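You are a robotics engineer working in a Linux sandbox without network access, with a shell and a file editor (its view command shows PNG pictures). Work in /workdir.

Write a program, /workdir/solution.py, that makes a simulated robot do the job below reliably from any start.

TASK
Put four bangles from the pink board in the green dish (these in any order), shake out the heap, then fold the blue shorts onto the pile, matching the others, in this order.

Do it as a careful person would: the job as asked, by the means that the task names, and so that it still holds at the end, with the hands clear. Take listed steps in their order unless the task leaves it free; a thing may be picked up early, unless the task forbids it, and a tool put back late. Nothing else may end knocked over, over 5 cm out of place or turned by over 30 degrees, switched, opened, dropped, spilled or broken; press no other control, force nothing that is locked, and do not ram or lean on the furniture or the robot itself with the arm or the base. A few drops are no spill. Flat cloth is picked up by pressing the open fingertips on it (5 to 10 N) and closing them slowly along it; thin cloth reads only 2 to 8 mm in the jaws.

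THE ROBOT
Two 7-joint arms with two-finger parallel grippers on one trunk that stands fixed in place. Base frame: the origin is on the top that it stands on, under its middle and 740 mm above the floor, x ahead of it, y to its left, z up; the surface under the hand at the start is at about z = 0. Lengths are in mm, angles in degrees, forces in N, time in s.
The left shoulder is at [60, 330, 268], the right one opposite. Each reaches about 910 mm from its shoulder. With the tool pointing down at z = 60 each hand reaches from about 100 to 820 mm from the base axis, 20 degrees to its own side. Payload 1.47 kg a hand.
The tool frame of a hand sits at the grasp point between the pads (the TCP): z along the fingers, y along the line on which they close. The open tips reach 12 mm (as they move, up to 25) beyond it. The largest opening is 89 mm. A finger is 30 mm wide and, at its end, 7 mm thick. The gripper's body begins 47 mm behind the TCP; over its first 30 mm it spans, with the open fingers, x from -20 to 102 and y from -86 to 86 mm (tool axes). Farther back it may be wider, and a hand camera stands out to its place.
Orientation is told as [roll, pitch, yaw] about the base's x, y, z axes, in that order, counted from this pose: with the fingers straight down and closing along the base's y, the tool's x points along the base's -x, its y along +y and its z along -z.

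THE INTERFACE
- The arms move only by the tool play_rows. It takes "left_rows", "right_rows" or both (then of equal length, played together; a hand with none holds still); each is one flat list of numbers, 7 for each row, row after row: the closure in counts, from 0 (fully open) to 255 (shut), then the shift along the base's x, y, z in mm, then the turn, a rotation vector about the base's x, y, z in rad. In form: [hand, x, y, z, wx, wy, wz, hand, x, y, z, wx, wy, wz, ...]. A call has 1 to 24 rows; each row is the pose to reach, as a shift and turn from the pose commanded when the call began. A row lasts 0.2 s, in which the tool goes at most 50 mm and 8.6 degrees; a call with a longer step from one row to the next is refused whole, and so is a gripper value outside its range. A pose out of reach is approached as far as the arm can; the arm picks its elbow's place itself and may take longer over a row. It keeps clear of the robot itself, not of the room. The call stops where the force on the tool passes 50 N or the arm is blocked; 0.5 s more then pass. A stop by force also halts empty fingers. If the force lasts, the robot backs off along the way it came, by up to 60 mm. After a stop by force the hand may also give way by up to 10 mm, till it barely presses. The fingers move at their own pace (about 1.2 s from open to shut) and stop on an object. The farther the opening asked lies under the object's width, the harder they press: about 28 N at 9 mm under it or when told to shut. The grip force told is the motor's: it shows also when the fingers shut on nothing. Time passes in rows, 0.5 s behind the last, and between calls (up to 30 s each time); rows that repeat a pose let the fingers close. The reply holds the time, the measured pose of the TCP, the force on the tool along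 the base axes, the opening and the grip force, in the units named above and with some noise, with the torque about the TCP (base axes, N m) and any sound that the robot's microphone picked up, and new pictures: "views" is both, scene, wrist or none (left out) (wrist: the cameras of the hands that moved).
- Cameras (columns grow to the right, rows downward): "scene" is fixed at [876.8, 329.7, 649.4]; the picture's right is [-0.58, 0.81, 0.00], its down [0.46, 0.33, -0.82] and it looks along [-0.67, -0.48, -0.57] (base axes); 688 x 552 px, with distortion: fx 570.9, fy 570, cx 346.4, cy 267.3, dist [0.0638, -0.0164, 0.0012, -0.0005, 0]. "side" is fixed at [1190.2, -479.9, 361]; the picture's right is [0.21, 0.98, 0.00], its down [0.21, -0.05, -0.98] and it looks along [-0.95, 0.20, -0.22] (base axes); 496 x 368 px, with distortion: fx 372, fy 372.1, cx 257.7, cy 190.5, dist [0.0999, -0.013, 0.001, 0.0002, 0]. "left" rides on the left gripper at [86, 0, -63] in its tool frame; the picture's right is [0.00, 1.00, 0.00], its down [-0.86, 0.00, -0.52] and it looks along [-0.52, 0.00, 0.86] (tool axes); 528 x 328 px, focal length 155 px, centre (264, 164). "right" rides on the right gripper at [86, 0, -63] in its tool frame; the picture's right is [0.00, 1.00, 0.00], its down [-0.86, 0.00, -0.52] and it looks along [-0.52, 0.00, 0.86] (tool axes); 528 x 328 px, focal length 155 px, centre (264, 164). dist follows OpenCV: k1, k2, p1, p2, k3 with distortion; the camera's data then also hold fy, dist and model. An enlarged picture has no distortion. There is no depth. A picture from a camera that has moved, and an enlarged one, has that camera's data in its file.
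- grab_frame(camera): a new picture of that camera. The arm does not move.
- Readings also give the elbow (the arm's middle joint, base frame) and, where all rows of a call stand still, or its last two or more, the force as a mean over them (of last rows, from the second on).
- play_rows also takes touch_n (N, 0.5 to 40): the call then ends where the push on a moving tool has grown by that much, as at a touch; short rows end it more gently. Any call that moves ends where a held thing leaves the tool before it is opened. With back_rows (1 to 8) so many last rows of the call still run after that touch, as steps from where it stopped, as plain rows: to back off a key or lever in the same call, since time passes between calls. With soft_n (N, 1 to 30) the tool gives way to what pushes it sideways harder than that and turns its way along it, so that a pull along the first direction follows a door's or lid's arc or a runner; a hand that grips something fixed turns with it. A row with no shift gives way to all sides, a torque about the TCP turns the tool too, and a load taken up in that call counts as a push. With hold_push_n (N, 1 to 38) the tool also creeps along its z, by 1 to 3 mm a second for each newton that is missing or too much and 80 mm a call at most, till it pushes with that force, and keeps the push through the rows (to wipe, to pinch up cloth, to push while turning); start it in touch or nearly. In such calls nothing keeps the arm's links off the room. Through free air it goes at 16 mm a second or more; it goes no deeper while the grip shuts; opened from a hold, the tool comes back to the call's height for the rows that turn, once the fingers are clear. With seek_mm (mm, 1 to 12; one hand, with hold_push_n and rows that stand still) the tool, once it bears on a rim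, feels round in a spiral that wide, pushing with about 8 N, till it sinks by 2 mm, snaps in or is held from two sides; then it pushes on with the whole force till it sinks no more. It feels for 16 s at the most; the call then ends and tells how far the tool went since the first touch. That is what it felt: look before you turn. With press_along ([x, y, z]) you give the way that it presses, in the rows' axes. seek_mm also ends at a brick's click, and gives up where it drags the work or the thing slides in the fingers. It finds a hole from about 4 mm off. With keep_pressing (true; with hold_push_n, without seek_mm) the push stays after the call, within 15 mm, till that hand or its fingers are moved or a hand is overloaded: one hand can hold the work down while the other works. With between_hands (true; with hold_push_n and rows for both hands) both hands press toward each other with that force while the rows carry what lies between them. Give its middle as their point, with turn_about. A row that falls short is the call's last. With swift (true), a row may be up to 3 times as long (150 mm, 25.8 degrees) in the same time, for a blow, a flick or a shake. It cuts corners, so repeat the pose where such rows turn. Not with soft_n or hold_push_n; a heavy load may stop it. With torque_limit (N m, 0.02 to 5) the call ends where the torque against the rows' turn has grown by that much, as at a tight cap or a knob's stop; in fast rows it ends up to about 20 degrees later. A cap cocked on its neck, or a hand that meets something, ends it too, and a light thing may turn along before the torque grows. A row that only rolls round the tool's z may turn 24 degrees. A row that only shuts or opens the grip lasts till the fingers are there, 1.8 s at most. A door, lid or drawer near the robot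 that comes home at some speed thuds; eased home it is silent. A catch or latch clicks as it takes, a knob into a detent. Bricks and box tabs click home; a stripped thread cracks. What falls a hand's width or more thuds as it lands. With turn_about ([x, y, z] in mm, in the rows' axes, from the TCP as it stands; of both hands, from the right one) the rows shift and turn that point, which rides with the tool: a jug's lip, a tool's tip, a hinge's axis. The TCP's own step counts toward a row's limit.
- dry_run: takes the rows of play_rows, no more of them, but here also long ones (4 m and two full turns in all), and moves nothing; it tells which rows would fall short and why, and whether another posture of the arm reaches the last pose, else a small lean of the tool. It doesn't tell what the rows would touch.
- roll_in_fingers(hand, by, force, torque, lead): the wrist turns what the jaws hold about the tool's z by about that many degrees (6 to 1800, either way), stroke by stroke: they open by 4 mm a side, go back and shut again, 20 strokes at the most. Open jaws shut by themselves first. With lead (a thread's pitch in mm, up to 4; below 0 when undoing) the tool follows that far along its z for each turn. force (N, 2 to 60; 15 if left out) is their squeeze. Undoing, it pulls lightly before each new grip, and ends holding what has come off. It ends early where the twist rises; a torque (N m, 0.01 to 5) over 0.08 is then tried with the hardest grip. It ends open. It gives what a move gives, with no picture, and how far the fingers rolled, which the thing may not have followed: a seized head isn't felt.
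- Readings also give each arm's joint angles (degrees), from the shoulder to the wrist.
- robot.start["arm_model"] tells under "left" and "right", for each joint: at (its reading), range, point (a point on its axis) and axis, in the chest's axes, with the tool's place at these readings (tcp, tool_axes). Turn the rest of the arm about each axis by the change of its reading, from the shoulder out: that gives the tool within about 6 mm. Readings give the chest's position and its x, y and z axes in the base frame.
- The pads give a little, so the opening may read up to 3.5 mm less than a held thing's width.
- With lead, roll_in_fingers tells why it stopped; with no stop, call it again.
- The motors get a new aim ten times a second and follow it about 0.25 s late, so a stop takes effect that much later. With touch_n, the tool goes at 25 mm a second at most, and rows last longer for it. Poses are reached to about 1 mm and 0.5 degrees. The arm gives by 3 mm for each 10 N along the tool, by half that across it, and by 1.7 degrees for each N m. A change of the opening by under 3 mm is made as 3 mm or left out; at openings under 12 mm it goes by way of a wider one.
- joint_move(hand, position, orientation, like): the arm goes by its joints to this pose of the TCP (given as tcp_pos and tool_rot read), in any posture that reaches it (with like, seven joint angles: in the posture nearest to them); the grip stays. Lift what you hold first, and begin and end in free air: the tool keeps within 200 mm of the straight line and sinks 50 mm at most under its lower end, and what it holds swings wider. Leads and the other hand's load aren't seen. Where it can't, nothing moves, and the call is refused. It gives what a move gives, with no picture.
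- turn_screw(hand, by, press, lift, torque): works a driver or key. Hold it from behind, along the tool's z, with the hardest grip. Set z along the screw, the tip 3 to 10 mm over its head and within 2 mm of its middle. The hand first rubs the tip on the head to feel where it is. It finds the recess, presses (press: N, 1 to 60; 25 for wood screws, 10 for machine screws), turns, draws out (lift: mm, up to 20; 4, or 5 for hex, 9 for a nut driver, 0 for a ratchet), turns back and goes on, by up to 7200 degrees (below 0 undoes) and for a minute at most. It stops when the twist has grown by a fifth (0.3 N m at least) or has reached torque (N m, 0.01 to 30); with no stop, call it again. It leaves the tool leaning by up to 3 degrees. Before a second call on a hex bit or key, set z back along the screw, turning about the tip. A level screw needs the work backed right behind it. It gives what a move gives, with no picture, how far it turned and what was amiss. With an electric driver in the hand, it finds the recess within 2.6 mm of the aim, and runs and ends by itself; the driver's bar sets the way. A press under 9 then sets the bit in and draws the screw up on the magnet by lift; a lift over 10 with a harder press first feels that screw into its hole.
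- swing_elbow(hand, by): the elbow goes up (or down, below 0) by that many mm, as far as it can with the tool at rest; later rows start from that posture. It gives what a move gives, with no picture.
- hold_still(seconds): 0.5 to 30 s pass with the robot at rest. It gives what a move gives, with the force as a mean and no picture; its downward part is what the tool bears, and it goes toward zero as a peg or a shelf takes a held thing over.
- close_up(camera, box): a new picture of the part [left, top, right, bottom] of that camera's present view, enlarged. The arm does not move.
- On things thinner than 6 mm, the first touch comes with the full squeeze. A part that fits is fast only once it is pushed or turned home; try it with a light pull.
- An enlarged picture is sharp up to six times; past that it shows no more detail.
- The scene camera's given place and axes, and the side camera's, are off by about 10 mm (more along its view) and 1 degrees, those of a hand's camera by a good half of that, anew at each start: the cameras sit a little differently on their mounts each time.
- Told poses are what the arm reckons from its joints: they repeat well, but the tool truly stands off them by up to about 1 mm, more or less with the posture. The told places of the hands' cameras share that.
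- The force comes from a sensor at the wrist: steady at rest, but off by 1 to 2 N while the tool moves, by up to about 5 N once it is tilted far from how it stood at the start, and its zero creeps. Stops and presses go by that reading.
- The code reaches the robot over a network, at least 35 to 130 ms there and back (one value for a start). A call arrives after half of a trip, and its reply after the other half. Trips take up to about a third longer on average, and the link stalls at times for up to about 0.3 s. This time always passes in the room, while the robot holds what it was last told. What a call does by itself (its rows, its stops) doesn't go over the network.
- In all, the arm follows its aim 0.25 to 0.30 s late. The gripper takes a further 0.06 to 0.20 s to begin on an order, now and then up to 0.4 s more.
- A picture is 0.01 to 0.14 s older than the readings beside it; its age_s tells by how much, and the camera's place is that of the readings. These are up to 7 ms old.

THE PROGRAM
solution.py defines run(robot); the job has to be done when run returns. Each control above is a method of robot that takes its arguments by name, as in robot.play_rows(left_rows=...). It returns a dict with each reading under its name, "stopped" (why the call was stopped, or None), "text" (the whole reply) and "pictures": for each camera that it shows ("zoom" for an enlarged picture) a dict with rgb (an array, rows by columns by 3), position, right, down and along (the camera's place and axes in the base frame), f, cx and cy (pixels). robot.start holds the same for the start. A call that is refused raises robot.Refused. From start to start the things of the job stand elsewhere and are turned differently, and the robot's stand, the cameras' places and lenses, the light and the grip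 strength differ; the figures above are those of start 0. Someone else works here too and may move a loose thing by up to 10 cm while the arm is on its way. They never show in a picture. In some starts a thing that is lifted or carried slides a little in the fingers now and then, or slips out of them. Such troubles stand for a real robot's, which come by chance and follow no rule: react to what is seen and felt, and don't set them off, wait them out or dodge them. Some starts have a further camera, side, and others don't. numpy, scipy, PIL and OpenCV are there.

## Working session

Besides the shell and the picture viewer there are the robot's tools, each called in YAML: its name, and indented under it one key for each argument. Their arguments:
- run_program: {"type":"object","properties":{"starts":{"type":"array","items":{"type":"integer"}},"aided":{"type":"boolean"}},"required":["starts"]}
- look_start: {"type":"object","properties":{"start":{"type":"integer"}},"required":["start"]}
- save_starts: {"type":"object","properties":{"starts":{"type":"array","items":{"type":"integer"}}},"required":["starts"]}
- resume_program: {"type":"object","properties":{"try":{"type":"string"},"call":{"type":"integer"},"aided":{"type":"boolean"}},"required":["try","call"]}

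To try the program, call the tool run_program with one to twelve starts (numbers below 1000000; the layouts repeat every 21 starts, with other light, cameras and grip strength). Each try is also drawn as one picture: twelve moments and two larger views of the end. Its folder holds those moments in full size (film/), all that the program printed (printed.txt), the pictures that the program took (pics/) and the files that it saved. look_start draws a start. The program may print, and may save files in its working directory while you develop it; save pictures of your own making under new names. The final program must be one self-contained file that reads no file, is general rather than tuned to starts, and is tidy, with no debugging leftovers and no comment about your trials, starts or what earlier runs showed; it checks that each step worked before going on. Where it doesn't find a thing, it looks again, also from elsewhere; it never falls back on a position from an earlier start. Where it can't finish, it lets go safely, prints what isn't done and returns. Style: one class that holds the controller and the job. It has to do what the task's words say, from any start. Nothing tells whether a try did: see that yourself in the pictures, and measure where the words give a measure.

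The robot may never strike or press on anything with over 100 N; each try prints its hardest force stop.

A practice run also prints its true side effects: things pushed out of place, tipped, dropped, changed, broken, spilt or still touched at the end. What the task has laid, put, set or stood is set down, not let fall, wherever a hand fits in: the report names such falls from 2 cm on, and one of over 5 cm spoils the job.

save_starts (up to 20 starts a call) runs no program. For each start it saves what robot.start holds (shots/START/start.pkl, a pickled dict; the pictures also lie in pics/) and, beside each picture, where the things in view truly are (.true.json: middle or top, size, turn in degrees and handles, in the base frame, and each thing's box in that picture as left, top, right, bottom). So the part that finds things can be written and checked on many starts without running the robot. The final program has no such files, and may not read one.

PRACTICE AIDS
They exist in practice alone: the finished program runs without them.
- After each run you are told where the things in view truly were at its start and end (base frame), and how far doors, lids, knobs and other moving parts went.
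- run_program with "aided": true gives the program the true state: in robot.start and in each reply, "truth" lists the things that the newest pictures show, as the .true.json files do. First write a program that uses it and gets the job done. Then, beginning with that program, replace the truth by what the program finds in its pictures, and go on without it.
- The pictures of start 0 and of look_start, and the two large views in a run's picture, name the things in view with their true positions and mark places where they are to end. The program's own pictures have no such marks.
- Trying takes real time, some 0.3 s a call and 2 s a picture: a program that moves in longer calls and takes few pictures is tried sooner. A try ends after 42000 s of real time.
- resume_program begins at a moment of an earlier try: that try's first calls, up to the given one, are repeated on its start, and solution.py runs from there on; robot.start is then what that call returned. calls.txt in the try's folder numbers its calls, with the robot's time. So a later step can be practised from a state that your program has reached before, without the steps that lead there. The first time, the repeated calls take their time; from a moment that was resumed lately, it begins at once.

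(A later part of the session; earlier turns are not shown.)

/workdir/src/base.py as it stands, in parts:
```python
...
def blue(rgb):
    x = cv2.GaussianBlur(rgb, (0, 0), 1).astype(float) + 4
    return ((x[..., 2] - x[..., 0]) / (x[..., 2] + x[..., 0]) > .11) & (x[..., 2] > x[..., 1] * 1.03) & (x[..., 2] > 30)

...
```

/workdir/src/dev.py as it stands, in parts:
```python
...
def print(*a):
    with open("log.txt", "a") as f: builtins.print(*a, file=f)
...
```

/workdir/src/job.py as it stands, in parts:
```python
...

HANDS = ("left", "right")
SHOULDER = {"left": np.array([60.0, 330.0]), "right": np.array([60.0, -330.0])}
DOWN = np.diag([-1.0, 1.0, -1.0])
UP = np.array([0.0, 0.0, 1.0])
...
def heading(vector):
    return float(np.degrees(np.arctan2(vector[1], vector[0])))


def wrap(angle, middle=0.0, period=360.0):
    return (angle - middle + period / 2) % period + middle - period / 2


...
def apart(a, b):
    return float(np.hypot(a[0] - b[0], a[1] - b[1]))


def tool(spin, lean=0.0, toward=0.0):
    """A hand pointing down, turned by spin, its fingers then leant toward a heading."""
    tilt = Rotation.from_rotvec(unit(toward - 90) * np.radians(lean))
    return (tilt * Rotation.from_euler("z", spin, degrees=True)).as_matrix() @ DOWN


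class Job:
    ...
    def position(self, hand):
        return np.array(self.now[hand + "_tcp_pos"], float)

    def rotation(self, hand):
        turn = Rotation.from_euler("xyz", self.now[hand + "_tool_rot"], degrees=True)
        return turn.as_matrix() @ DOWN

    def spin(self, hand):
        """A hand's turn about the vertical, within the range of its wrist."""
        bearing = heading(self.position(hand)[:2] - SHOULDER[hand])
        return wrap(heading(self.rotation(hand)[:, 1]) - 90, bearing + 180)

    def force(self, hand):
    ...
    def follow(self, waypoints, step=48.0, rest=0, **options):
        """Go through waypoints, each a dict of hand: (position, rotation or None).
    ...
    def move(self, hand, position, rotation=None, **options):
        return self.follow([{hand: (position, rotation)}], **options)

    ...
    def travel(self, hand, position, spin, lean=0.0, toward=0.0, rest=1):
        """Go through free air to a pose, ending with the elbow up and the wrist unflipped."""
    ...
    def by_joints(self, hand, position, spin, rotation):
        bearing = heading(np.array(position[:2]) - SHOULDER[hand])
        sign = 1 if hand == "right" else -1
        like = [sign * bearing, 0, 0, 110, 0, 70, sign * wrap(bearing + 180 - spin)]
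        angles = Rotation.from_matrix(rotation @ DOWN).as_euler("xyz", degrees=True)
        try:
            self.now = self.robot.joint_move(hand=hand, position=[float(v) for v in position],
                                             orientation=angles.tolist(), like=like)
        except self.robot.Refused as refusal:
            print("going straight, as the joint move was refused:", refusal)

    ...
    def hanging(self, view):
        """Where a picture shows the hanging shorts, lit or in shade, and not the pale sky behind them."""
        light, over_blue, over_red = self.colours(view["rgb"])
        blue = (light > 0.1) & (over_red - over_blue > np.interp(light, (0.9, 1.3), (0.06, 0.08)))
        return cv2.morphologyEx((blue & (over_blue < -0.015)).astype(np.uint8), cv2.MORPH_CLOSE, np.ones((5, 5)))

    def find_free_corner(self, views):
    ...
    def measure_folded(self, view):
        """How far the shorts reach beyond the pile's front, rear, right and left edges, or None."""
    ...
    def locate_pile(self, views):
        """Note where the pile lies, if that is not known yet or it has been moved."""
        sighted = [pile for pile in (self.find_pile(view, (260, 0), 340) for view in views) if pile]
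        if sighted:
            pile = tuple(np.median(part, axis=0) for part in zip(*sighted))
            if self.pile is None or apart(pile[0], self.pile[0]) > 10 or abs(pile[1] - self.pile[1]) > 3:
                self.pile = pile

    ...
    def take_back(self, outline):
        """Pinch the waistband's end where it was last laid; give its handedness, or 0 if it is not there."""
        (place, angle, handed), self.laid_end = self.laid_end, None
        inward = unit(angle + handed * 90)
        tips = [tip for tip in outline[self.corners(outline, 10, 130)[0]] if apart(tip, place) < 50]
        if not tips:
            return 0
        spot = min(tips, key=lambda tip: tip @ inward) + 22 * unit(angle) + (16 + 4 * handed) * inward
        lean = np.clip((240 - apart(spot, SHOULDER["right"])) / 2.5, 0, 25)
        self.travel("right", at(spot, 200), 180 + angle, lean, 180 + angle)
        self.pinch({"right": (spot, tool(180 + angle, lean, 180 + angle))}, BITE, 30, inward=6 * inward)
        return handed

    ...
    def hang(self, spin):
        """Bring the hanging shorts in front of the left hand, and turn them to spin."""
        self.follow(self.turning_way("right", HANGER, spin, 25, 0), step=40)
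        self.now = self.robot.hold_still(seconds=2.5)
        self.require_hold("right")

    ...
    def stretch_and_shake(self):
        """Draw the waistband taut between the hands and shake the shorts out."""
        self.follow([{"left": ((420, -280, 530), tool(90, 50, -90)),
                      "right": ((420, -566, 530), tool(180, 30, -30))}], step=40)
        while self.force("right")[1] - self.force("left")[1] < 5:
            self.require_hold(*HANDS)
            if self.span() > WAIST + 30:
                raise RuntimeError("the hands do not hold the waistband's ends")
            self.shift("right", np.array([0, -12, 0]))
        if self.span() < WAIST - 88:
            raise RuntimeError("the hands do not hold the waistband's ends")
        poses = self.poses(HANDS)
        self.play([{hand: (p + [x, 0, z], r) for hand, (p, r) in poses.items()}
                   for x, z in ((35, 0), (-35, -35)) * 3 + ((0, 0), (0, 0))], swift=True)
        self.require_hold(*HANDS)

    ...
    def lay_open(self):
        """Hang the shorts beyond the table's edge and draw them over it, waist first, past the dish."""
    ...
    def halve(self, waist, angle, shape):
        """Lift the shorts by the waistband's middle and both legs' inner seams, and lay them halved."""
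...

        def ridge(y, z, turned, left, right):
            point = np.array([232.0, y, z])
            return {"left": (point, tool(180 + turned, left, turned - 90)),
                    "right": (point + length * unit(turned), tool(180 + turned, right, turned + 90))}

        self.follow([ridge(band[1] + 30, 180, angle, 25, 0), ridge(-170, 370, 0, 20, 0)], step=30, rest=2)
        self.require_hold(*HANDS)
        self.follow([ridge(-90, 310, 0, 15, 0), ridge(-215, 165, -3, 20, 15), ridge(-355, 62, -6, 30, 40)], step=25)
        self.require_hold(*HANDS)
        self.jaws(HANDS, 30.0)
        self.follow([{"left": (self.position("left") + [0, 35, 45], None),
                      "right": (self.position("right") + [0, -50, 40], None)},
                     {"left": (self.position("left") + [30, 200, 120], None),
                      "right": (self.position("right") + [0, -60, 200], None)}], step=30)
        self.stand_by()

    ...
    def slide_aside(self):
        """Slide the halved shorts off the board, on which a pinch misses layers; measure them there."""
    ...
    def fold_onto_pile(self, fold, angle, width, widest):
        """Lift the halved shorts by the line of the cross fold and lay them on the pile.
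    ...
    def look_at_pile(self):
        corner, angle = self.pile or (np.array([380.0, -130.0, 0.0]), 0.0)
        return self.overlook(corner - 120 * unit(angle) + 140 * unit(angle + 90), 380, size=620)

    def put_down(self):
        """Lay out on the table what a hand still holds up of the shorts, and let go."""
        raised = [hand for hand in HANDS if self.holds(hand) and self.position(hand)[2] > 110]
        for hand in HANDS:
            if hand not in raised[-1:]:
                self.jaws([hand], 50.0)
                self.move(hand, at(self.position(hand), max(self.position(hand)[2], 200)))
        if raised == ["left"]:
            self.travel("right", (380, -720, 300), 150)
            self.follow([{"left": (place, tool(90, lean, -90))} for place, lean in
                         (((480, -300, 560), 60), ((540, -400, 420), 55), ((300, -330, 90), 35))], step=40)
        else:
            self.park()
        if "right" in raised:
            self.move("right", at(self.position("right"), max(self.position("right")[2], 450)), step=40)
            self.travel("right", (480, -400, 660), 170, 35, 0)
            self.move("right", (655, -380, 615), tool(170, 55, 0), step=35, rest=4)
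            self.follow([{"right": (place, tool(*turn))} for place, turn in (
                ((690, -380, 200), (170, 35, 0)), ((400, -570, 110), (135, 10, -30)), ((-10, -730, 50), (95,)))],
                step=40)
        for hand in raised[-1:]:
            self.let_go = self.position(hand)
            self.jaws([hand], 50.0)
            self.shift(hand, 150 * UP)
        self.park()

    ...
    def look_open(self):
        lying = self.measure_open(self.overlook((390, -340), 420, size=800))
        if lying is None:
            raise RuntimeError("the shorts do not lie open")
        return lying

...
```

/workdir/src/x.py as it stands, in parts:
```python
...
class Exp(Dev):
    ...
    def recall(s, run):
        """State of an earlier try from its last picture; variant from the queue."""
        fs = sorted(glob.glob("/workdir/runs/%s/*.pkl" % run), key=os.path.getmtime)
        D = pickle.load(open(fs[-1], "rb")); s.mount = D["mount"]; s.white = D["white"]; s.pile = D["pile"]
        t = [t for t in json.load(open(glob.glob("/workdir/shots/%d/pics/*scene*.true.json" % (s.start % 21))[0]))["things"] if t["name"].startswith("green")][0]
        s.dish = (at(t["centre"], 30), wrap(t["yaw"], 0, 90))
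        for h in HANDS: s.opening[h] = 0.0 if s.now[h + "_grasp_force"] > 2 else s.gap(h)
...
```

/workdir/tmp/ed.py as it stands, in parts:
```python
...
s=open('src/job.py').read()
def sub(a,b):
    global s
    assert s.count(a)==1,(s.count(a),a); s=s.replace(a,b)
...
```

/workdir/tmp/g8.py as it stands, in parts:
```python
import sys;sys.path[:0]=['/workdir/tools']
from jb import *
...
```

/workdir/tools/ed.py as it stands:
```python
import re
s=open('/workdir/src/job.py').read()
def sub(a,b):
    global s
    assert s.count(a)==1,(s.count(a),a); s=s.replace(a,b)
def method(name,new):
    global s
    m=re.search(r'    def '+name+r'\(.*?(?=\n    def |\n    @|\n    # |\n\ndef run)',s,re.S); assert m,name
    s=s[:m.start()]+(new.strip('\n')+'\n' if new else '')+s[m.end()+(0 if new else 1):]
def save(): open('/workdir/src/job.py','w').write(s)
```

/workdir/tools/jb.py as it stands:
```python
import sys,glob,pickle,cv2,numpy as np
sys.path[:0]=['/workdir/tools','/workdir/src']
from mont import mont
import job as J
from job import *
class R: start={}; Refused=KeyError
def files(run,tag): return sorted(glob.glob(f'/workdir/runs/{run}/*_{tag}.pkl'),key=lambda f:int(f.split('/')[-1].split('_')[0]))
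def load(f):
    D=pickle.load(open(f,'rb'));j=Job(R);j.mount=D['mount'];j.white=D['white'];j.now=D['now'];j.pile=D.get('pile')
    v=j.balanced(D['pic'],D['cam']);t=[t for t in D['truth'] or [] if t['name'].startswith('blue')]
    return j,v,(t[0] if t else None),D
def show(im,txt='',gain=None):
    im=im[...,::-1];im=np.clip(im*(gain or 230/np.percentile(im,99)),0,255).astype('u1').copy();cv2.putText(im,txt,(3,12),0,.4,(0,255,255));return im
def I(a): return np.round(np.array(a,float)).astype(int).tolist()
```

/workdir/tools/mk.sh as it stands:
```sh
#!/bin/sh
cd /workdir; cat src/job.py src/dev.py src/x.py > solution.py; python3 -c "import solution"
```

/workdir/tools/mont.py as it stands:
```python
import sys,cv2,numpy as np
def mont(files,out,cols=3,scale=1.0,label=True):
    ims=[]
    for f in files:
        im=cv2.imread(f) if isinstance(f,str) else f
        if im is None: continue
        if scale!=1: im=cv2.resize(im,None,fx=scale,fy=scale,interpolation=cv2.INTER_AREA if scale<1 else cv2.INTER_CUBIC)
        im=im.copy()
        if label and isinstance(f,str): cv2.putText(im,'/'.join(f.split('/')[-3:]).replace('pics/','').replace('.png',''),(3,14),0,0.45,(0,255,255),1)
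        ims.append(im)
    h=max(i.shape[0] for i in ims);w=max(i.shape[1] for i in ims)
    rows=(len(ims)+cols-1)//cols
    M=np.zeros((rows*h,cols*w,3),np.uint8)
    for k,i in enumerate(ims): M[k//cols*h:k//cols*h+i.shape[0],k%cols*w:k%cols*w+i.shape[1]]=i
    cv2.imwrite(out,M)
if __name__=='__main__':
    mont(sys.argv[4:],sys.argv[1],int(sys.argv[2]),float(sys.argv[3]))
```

```bash
cd /workdir; cp src/job.py src/job_064.py; cat > tmp/e65.py <<'EOF'
import sys; sys.path.insert(0,'/workdir/tools')
import ed
from ed import *
sub('''        """A hand's turn about the vertical, within the range of its wrist."""
        bearing = heading(self.position(hand)[:2] - SHOULDER[hand])
        return wrap(heading(self.rotation(hand)[:, 1]) - 90, bearing + 180)
''','''        """A hand's turn about the vertical, counted the way round that its wrist is wound."""
        bearing = heading(self.position(hand)[:2] - SHOULDER[hand])
        wound = SIDE[hand] * self.now[hand + "_joint angles"][6]
        return wrap(heading(self.rotation(hand)[:, 1]) - 90, bearing + 180 - wound / 2)
''')
sub('''        sign = 1 if hand == "right" else -1
        like = [sign * bearing, 0, 0, 110, 0, 70, sign * wrap(bearing + 180 - spin)]
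''','''        like = [SIDE[hand] * bearing, 0, 0, 110, 0, 70, SIDE[hand] * wrap(bearing + 180 - spin)]
''')
sub('''HANDS = ("left", "right")
''','''HANDS = ("left", "right")
SIDE = {"left": -1, "right": 1}
''')
sub('''        """Draw the waistband taut between the hands and shake the shorts out."""
''','''        """Draw the waistband taut between the hands and shake the shorts out."""
        if self.spin("right") < 30:
            self.hang(45)
''')
sub('''            self.travel("right", (480, -400, 660), 170, 35, 0)
            self.move("right", (655, -380, 615), tool(170, 55, 0), step=35, rest=4)
            self.follow([{"right": (place, tool(*turn))} for place, turn in (
                ((690, -380, 200), (170, 35, 0)), ((400, -570, 110), (135, 10, -30)), ((-10, -730, 50), (95,)))],
                step=40)
''','''            self.travel("right", (470, -390, 680), 140, 35, 0, rest=5)
            self.follow([{"right": ((340, -600, 370), tool(120, 18, -40))},
                         {"right": ((50, -720, 50), tool(100))}], step=40)
''')
sub("if apart(tip, place) < 50]","if apart(tip, place) < 60]")
save()
EOF
python3 tmp/e65.py; cp src/x0.py src/x.py; cat >> src/x.py <<'EOF'
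        s.recall("064_start9"); s.stored = [0] * 4
        s.stretch_and_shake(); s.lay_open(); lying = s.look_open(); s.laid_end = None
        s.halve(*lying); halved = s.slide_aside(); s.locate_pile([s.look_at_pile()]); s.fold_onto_pile(*halved)
        s.measure_folded(s.look_at_pile())
EOF
sh tools/mk.sh
```

```text
(no output)
```

resume_program:
  try: "064_start9"
  call: 144
  aided: true

```text
start 9: the program ran to its end; ended at 365 s after 86 calls; force stops 0; side effects: none; picture: runs/065_start9/film.png
truly, at the start (base frame, mm): bangle middle [518.0, -243.0, 9.0], turned 116.0 degrees; keep dish top [462.0, 159.0, 10.0], turned 94.0 degrees; bangle middle [425.0, 18.0, 15.0], turned -86.0 degrees; bangle middle [550.0, -99.0, 13.0], turned -110.0 degrees; bangle middle [511.0, 22.0, 15.0], turned -86.0 degrees; blue denim shorts middle [197.0, -739.0, 33.0], its own corners (two of the hem, then the upper outer ends) [[130.0, -808.0, 2.0], [245.0, -780.0, 1.0], [246.0, -714.0, 3.0], [69.0, -688.0, 6.0]], the middle of its top edge [226.0, -639.0, 1.0], 24% lying open; folded cream shorts middle [232.0, 58.0, 34.0], turned 96.0 degrees; folded black shorts middle [240.0, 63.0, 15.0], turned 93.0 degrees; pink board middle [318.0, 58.0, 3.0], turned 94.0 degrees; green dish middle [462.0, 159.0, 19.0], turned 94.0 degrees
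truly, at the end (base frame, mm): bangle middle [492.0, 195.0, 19.0], turned -85.0 degrees; keep dish top [462.0, 159.0, 10.0], turned 94.0 degrees; bangle middle [429.0, 189.0, 19.0], turned -85.0 degrees; bangle middle [498.0, 133.0, 19.0], turned -106.0 degrees; bangle middle [435.0, 128.0, 19.0], turned 116.0 degrees; blue denim shorts middle [233.0, 40.0, 58.0], its own corners (two of the hem, then the upper outer ends) [[113.0, 111.0, 68.0], [171.0, 149.0, 45.0], [114.0, 80.0, 98.0], [104.0, 63.0, 59.0]], the middle of its top edge [115.0, -75.0, 64.0], 28% lying open; folded cream shorts middle [232.0, 58.0, 34.0], turned 96.0 degrees; folded black shorts middle [240.0, 63.0, 15.0], turned 93.0 degrees; yellow small plug middle [341.0, 395.0, 6.0], turned 90.0 degrees; yellow wide plug middle [340.0, 455.0, 6.0], turned 90.0 degrees; pink board middle [318.0, 58.0, 3.0], turned 94.0 degrees; yellow lead middle [459.0, 425.0, 2.0]; white small plug middle [339.0, 509.0, 6.0], turned 90.0 degrees; green dish middle [462.0, 159.0, 19.0], turned 94.0 degrees; white wide plug middle [340.0, 569.0, 6.0], turned 90.0 degrees
truly, parts that move: pink mailer front wall turns from 90 (shut) to 0 (open) degrees: 0 at the start, 0 to 0 on the way, 0 at the end; pink mailer right front ear turns from 90 (shut) to 0 (open) degrees: -0 at the start, -0 to -0 on the way, -0 at the end; pink mailer left front ear turns from 90 (shut) to 0 (open) degrees: -0 at the start, -0 to -0 on the way, -0 at the end; pink mailer left inner wall turns from 90 (shut) to 0 (open) degrees: 0 at the start, 0 to 0 on the way, 0 at the end; pink mailer left outer wall turns from 90 (shut) to 0 (open) degrees: 0 at the start, 0 to 0 on the way, 0 at the end
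```

```bash
cd /workdir; cut -c1-250 runs/065_start9/log.txt; ls runs/065_start9 runs/065_start9/film; cat tmp/f4.py
```

```text
stretch_and_shake #8 t=207 | l p[419, -282, 529] f[0, -5, -2] g2.4/28 q[44, 24, 12, 57, 26, 59, -42] | r p[420, -612, 531] f[0, 4, -2] g4.0/28 q[-56, -20, 11, 98, 12, 73, -45]
  opening #10 t=214 | l p[201, -163, 46] f[0, -6, 0] g2.4/28 q[93, 19, -16, 135, 18, 7, -28] | r p[188, -488, 42] f[2, 6, 0] g4.0/28 q[-69, -22, 29, 171, 5, 42, -45]
  joint_move left [99, -7, -27, 140, -8, 28, -13] -> [35, -25, -1, 132, 0, 72, 5] None
lay_open #14 t=221 | l p[350, 130, 280] f[0, 0, 0] g88.9/0 q[35, -24, 0, 132, 0, 72, 5] | r p[237, -510, 192] f[0, 0, 0] g49.9/0 q[-67, -34, 24, 150, 5, 74, -48]
  joint_move right [-67, -34, 24, 150, 5, 74, -48] -> [-2, -50, 0, 129, 0, 88, -2] None
  open ([177, -338, 0], -3, [[175, 202], [230, 287]])
   flat own [[622, -535, 12], [653, -115, -27], [192, -140, 22], [167, -491, 8]] neck [178, -311, 2] open 0.85 top 32.0 box [[649, -105, -38], [192, -137, 12], [159, -491, 18], [632, -584, 0]]
  joint_move right [-2, -50, 0, 128, 1, 88, -2] -> [14, 16, -18, 114, 6, 51, -4] None
  gap 45 [576, -354, 0]
  opening #22 t=232 | r p[576, -354, 17] f[0, 0, 2] g86.5/0 q[11, 29, -14, 118, 12, 35, -8]
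  opening #23 t=234 | r p[579, -354, 28] f[1, -1, 6] g34.3/1 q[11, 28, -14, 117, 12, 36, -8]
close_gap #25 t=237 | l p[350, 130, 280] f[0, 0, 0] g88.9/0 q[35, -24, 0, 132, 0, 72, 5] | r p[574, -354, 66] f[0, 0, 0] g39.2/0 q[12, 22, -16, 118, 9, 41, -7]
  joint_move right [13, 14, -17, 114, 5, 52, -4] -> [-49, -9, -2, 123, 0, 66, -48] None
  shut #32 t=258 | l p[230, -324, 29] f[1, -1, 6] g7.9/13 q[55, 60, 34, 67, -34, 62, 88]
  opening #32 t=258 | l p[230, -324, 29] f[1, -1, 6] g7.9/13 q[55, 60, 34, 67, -34, 62, 88]
  shut #35 t=263 | l p[231, -326, 29] f[1, 1, 7] g7.3/18 q[56, 60, 34, 66, -33, 62, 88]
  shut #41 t=276 | r p[577, -355, 30] f[-1, -1, 8] g7.3/25 q[-20, 28, 18, 117, -14, 37, 10]
  opening #43 t=285 | l p[232, -355, 62] f[1, 1, -1] g6.8/18 q[43, 51, 36, 93, -36, 19, 87] | r p[578, -392, 62] f[-2, 0, 0] g6.4/23 q[-44, 34, 26, 108, 30, 55, -35]
  joint_move left [-24, 25, 87, 134, -21, 21, 70] -> [35, -25, 0, 132, 0, 72, 5] None
halve #47 t=293 | l p[350, 130, 279] f[0, 0, 0] g88.9/0 q[35, -24, 0, 132, 0, 72, 5] | r p[579, -451, 262] f[0, 0, 0] g30.4/0 q[-49, 23, 25, 90, 29, 84, -26]
  joint_move right [-49, 23, 25, 90, 29, 84, -26] -> [-9, -53, -1, 136, 2, 82, -10] None
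  halved ([465, -422, 0], [-4, 252, 267])
   halved own [[610, -266, -54], [645, -195, -55], [203, -222, 39], [203, -249, 15]] neck [187, -387, 28] open 0.45 top 41.0 box [[655, -200, -44], [201, -223, 29], [186, -395, 21], [624, -437, -11]]
  joint_move right [-9, -52, -1, 136, 2, 82, -10] -> [-14, -6, 5, 143, 1, 43, 84] None
  opening #56 t=307 | r p[415, -500, 21] f[1, 2, 5] g80.7/2 q[-25, 10, 0, 145, 1, 24, 64]
slide #58 t=310 | l p[350, 130, 279] f[0, 0, -1] g88.9/0 q[35, -24, 0, 132, 0, 72, 5] | r p[414, -500, 119] f[0, 0, 0] g88.9/0 q[-24, -5, -1, 142, 0, 43, 64]
  halved ([444, -524, 0], [-9, 259, 274])
   halved own [[614, -378, -44], [659, -309, -31], [207, -301, 43], [203, -317, 15]] neck [167, -461, 18] open 0.46 top 43.0 box [[659, -309, -31], [205, -296, 34], [165, -470, 15], [601, -551, 2]]
slide_aside #61 t=314 | l p[350, 130, 279] f[0, 0, 0] g88.9/0 q[35, -24, 0, 132, 0, 72, 5] | r p[323, -370, 380] f[0, 0, 0] g88.9/0 q[0, -53, -5, 136, -4, 82, -4]
  joint_move right [0, -53, -5, 136, -4, 82, -4] -> [82, -19, -1, 112, -14, 84, 82] None
  joint_move right [43, -31, -65, 141, -33, 58, 105] -> [-29, -13, 3, 142, 1, 50, 79] None
  shut #73 t=338 | l p[450, -314, 34] f[1, -1, 7] g13.2/21 q[46, 63, 16, 59, 4, 44, -56] | r p[403, -493, 32] f[2, 2, 8] g13.6/20 q[-28, 6, 2, 148, -1, 25, 80]
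  opening #77 t=351 | l p[341, 135, 70] f[-1, -2, 1] g10.3/28 q[30, 33, -9, 108, 21, 94, -80] | r p[341, -47, 70] f[-1, 3, 2] g11.7/28 q[2, 43, 34, 100, 8, 89, 124]
  joint_move left [25, -41, -15, 125, -10, 95, -107] -> [2, -39, -1, 126, -1, 94, -119] None
fold_onto_pile #81 t=360 | l p[330, 331, 380] f[0, 0, 0] g88.9/0 q[2, -39, -1, 126, -1, 94, -119] | r p[401, -41, 210] f[0, 1, 1] g35.6/0 q[3, 42, 35, 77, 11, 112, 130]
  joint_move right [3, 42, 35, 77, 11, 112, 130] -> [82, -19, -2, 113, -14, 84, 82] None
  folded [-6, -6, -6, -19] pile [384, -85, 38] 5.7
   end own [[113, 111, 68], [171, 149, 45], [114, 80, 98], [104, 63, 59]] neck [115, -75, 64] open 0.28 top 98.0 box [[344, -80, 60], [345, 180, 59], [112, 144, 48], [114, -86, 66]]
runs/065_start9:
01_.pkl
02_.pkl
03_slide_aside.pkl
04_slide_aside.pkl
05_slide_aside.pkl
06_slide_aside.pkl
07_.pkl
08_.pkl
09_.pkl
10_.pkl
11_.pkl
calls.txt
film
film.png
log.txt
pics
printed.txt
solution.py

runs/065_start9/film:
00_0s.png
01_25s.png
02_42s.png
03_65s.png
04_91s.png
05_115s.png
06_135s.png
07_171s.png
08_214s.png
09_272s.png
10_323s.png
11_365s.png
import sys;sys.path[:0]=['/workdir/tools']
from jb import *
import os
# finals from above (rectified) and the scene crop
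out=[]
R=sys.argv[1]
for s in sys.argv[2:]:
    fs=sorted(glob.glob(f'runs/{R}_start{s}/*.pkl'),key=lambda f:int(f.split('/')[-1].split('_')[0]))
    j,v,t,D=load(fs[-2]);c,a=j.pile;m=c-140*unit(a)+160*unit(a+90)
    im,_=j.plan(v,m,190,60);im=show(im,str(s))
    P=pickle.load(open(fs[-1],'rb'))['pic'];q=np.array([P[k] for k in('right','down','along')])@(at(m,50)-P['position']);p=q[:2]/q[2]*P['f']+[P['cx'],P['cy']];h=P['f']*210/q[2]
    M=np.array([[190/h,0,190-p[0]*190/h],[0,190/h,125-p[1]*190/h]]);sc=cv2.warpAffine(P['rgb'][...,::-1].copy(),M,(380,250),flags=cv2.INTER_CUBIC)
    out.append(np.vstack([im,sc]))
mont(out,'tmp/a.png',4)
```

View /workdir/runs/065_start9/film.png

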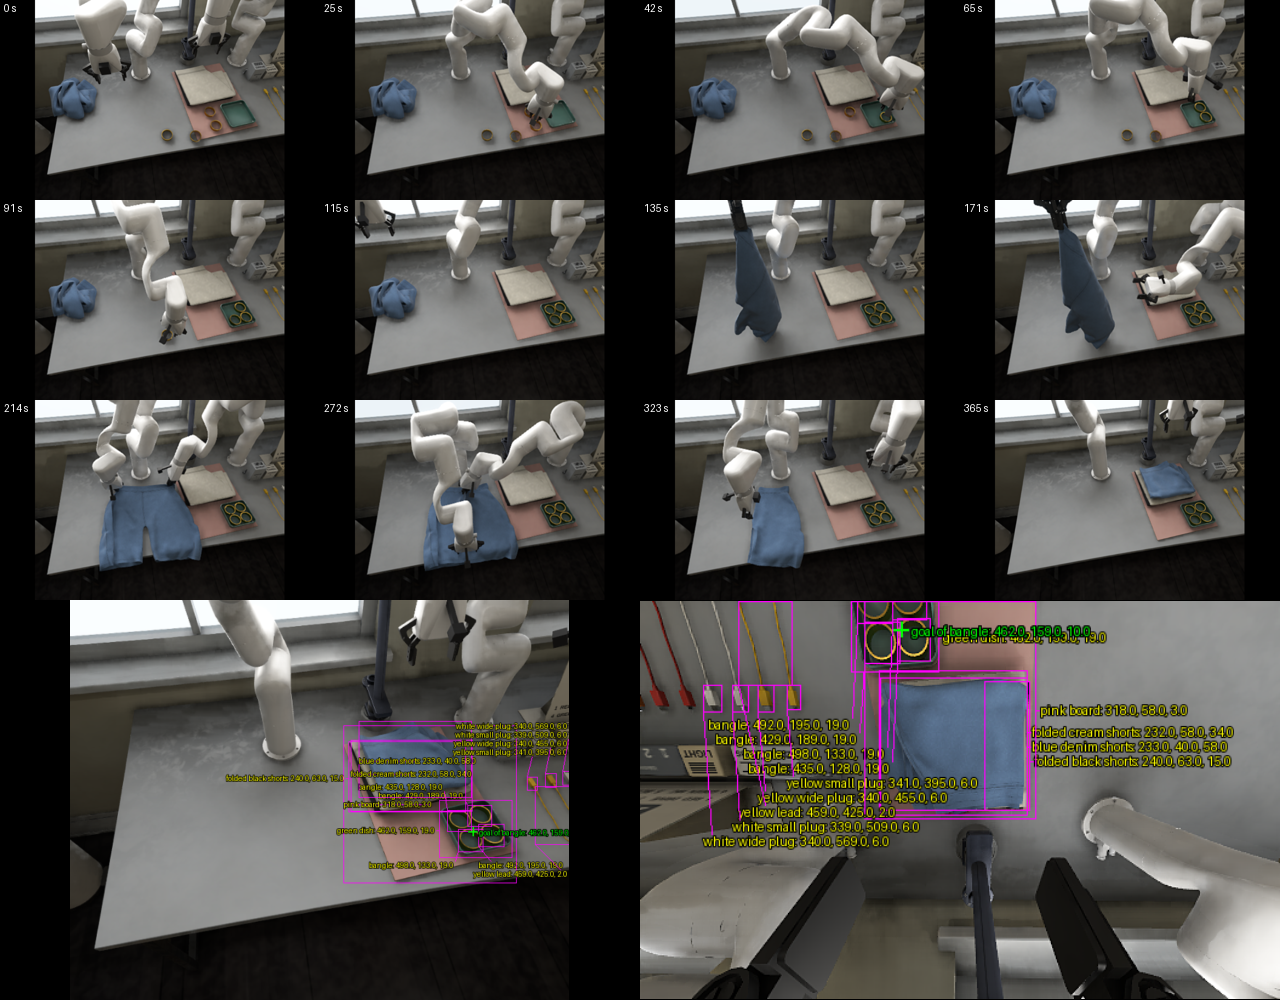

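```bash
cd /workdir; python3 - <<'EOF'
import sys;sys.path[:0]=['/workdir/tools']
from jb import *
import pickle,glob
D=pickle.load(open('runs/065_start9/11_.pkl','rb'))
for t in D['truth']:
    if 'shorts' in t['name']: print(t)
import cv2
a=pickle.load(open('runs/065_start9/10_.pkl','rb'))['pic']['rgb']; print(a.shape)
b=D['pic']['rgb']; print(b.shape)
b=cv2.resize(b[130:330,360:600],None,fx=2.6,fy=2.6,interpolation=cv2.INTER_CUBIC)
h=b.shape[0]; a=cv2.resize(a,(int(a.shape[1]*h/a.shape[0]),h))
cv2.imwrite('tmp/a.png',np.hstack([a,b])[...,::-1])
EOF
```

```text
{'name': 'blue denim shorts', 'centre': [233.0, 40.0, 58.0], 'corners': [[344.0, -80.0, 60.0], [345.0, 180.0, 59.0], [112.0, 144.0, 48.0], [114.0, -86.0, 66.0]], 'top_z': 98.0, 'own_corners': [[113.0, 111.0, 68.0], [171.0, 149.0, 45.0], [114.0, 80.0, 98.0], [104.0, 63.0, 59.0]], 'lies_open': 0.28, 'neck': [115.0, -75.0, 64.0]}
{'name': 'folded cream shorts', 'centre': [232.0, 58.0, 34.0], 'size': [319.0, 280.0, 19.0], 'yaw': 96.0, 'tilt': 0, 'foot_top_z': [25.0, 43.0]}
{'name': 'folded black shorts', 'centre': [240.0, 63.0, 15.0], 'size': [319.0, 280.0, 19.0], 'yaw': 93.0, 'tilt': 0, 'foot_top_z': [4.0, 26.0]}
(328, 528, 3)
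(552, 688, 3)
```

View /workdir/tmp/a.png

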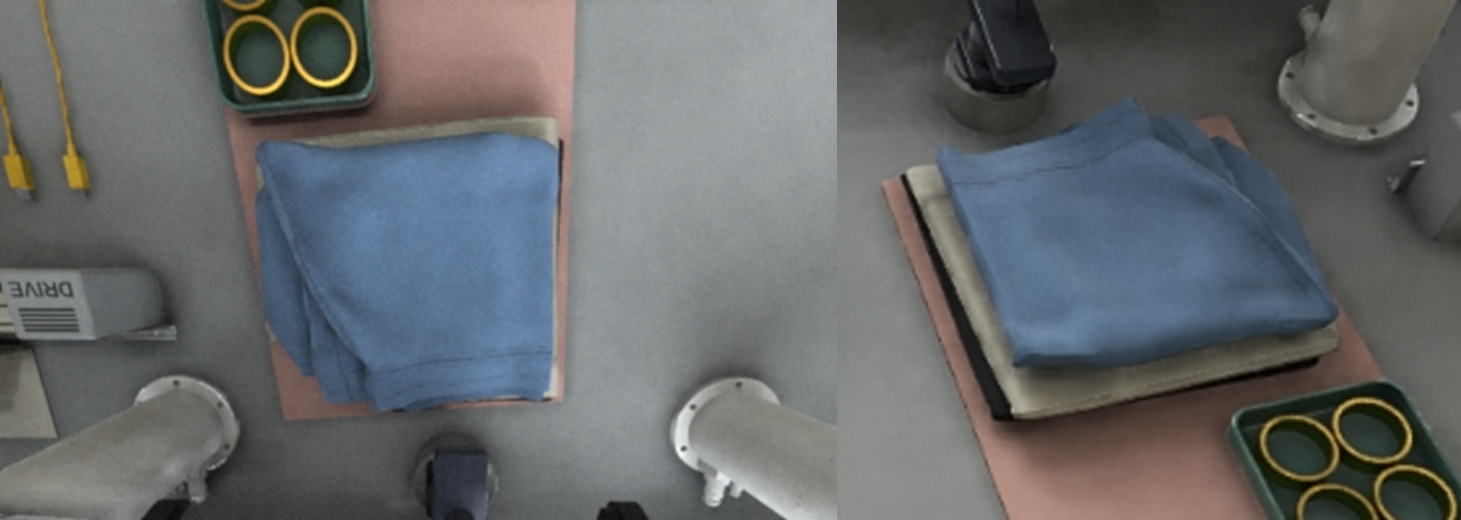

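```bash
cd /workdir; cp src/job.py src/job_065.py; cp src/job.py solution.py; python3 -m pyflakes solution.py 2>&1 | head; awk '{ if (length($0)>112) print NR": "length($0) }' solution.py; grep -n "#" solution.py; grep -n "print(" solution.py; grep -n "open(\|pickle\|truth\|import" solution.py; python3 - <<'EOF'
import re
s=open('/workdir/solution.py').read()
for m in re.findall(r'def (\w+)\(',s):
    if len(re.findall(r'\b'+m+r'\b',s))<2: print('unused',m)
for m in re.findall(r'^([A-Z_]+) = ',s,re.M):
    if len(re.findall(r'\b'+m+r'\b',s))<2: print('unused',m)
EOF
cat tools/jb.py; ls runs/065_start9/pics | head -20; cat runs/065_start9/pics/$(ls runs/065_start9/pics | grep json | tail -2 | head -1) | head -c 700
```

```text
python3.13: No module named pyflakes
506: 113
994: 116
81:    # Readings
110:    # Motion
260:    # Pictures
364:    # The things on the board
450:    # The shorts in the pictures
625:    # The bangles
764:    # The shorts
1154:    # The whole job
191:            print("going straight, as the joint move was refused:", refusal)
759:                print("with a bangle:", trouble)
1149:                print("with the shorts:", trouble)
1170:                print("while letting go:", trouble)
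1182:            print(f"Not done: {' and '.join(undone)} ({trouble}).")
1184:            print("The bangles are in the dish and the shorts lie folded on the pile.")
5:from functools import partial
6:from itertools import combinations
8:import cv2
9:import numpy as np
10:from scipy.ndimage import minimum_filter1d
11:from scipy.optimize import least_squares
12:from scipy.spatial.transform import Rotation
556:    def measure_open(self, view):
928:    def lay_open(self):
1112:    def look_open(self):
1113:        lying = self.measure_open(self.overlook((390, -340), 420, size=800))
1127:        self.lay_open()
1128:        lying = self.look_open()
unused __init__
import sys,glob,pickle,cv2,numpy as np
sys.path[:0]=['/workdir/tools','/workdir/src']
from mont import mont
import job as J
from job import *
class R: start={}; Refused=KeyError
def files(run,tag): return sorted(glob.glob(f'/workdir/runs/{run}/*_{tag}.pkl'),key=lambda f:int(f.split('/')[-1].split('_')[0]))
def load(f):
    D=pickle.load(open(f,'rb'));j=Job(R);j.mount=D['mount'];j.white=D['white'];j.now=D['now'];j.pile=D.get('pile')
    v=j.balanced(D['pic'],D['cam']);t=[t for t in D['truth'] or [] if t['name'].startswith('blue')]
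    return j,v,(t[0] if t else None),D
def show(im,txt='',gain=None):
    im=im[...,::-1];im=np.clip(im*(gain or 230/np.percentile(im,99)),0,255).astype('u1').copy();cv2.putText(im,txt,(3,12),0,.4,(0,255,255));return im
def I(a): return np.round(np.array(a,float)).astype(int).tolist()
192_right.json
192_right.png
193_zoom.json
193_zoom.png
230_right.json
230_right.png
231_zoom.json
231_zoom.png
241_right.json
241_right.png
242_zoom.json
242_zoom.png
245_right.json
245_right.png
246_zoom.json
246_zoom.png
268_right.json
268_right.png
269_zoom.json
269_zoom.png
{"position": [251.6, 42.8, 462.1], "right": [0.001, -1.0, -0.0019], "down": [-0.9556, -0.0015, 0.2944], "along": [-0.2944, 0.0016, -0.9556], "f": 244.1, "cx": 265.6, "cy": 241.3, "age_s": 0.025}
```

```bash
cd /workdir; cat > tmp/e66.py <<'EOF'
import sys; sys.path.insert(0,'/workdir/tools')
from ed import *
sub('''        return cv2.morphologyEx((blue & (over_blue < -0.015)).astype(np.uint8), cv2.MORPH_CLOSE, np.ones((5, 5)))
''','''        blue &= over_blue < -0.015
        return cv2.morphologyEx(blue.astype(np.uint8), cv2.MORPH_CLOSE, np.ones((5, 5)))
''')
sub('''        self.follow([ridge(-90, 310, 0, 15, 0), ridge(-215, 165, -3, 20, 15), ridge(-355, 62, -6, 30, 40)], step=25)
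''','''        self.follow([ridge(-90, 310, 0, 15, 0), ridge(-215, 165, -3, 20, 15), ridge(-355, 62, -6, 30, 40)],
                    step=25)
''')
save()
EOF
python3 tmp/e66.py; cp src/job.py solution.py; cp src/job.py src/job_066.py; python3 -c "import solution"
```

```text
(no output)
```

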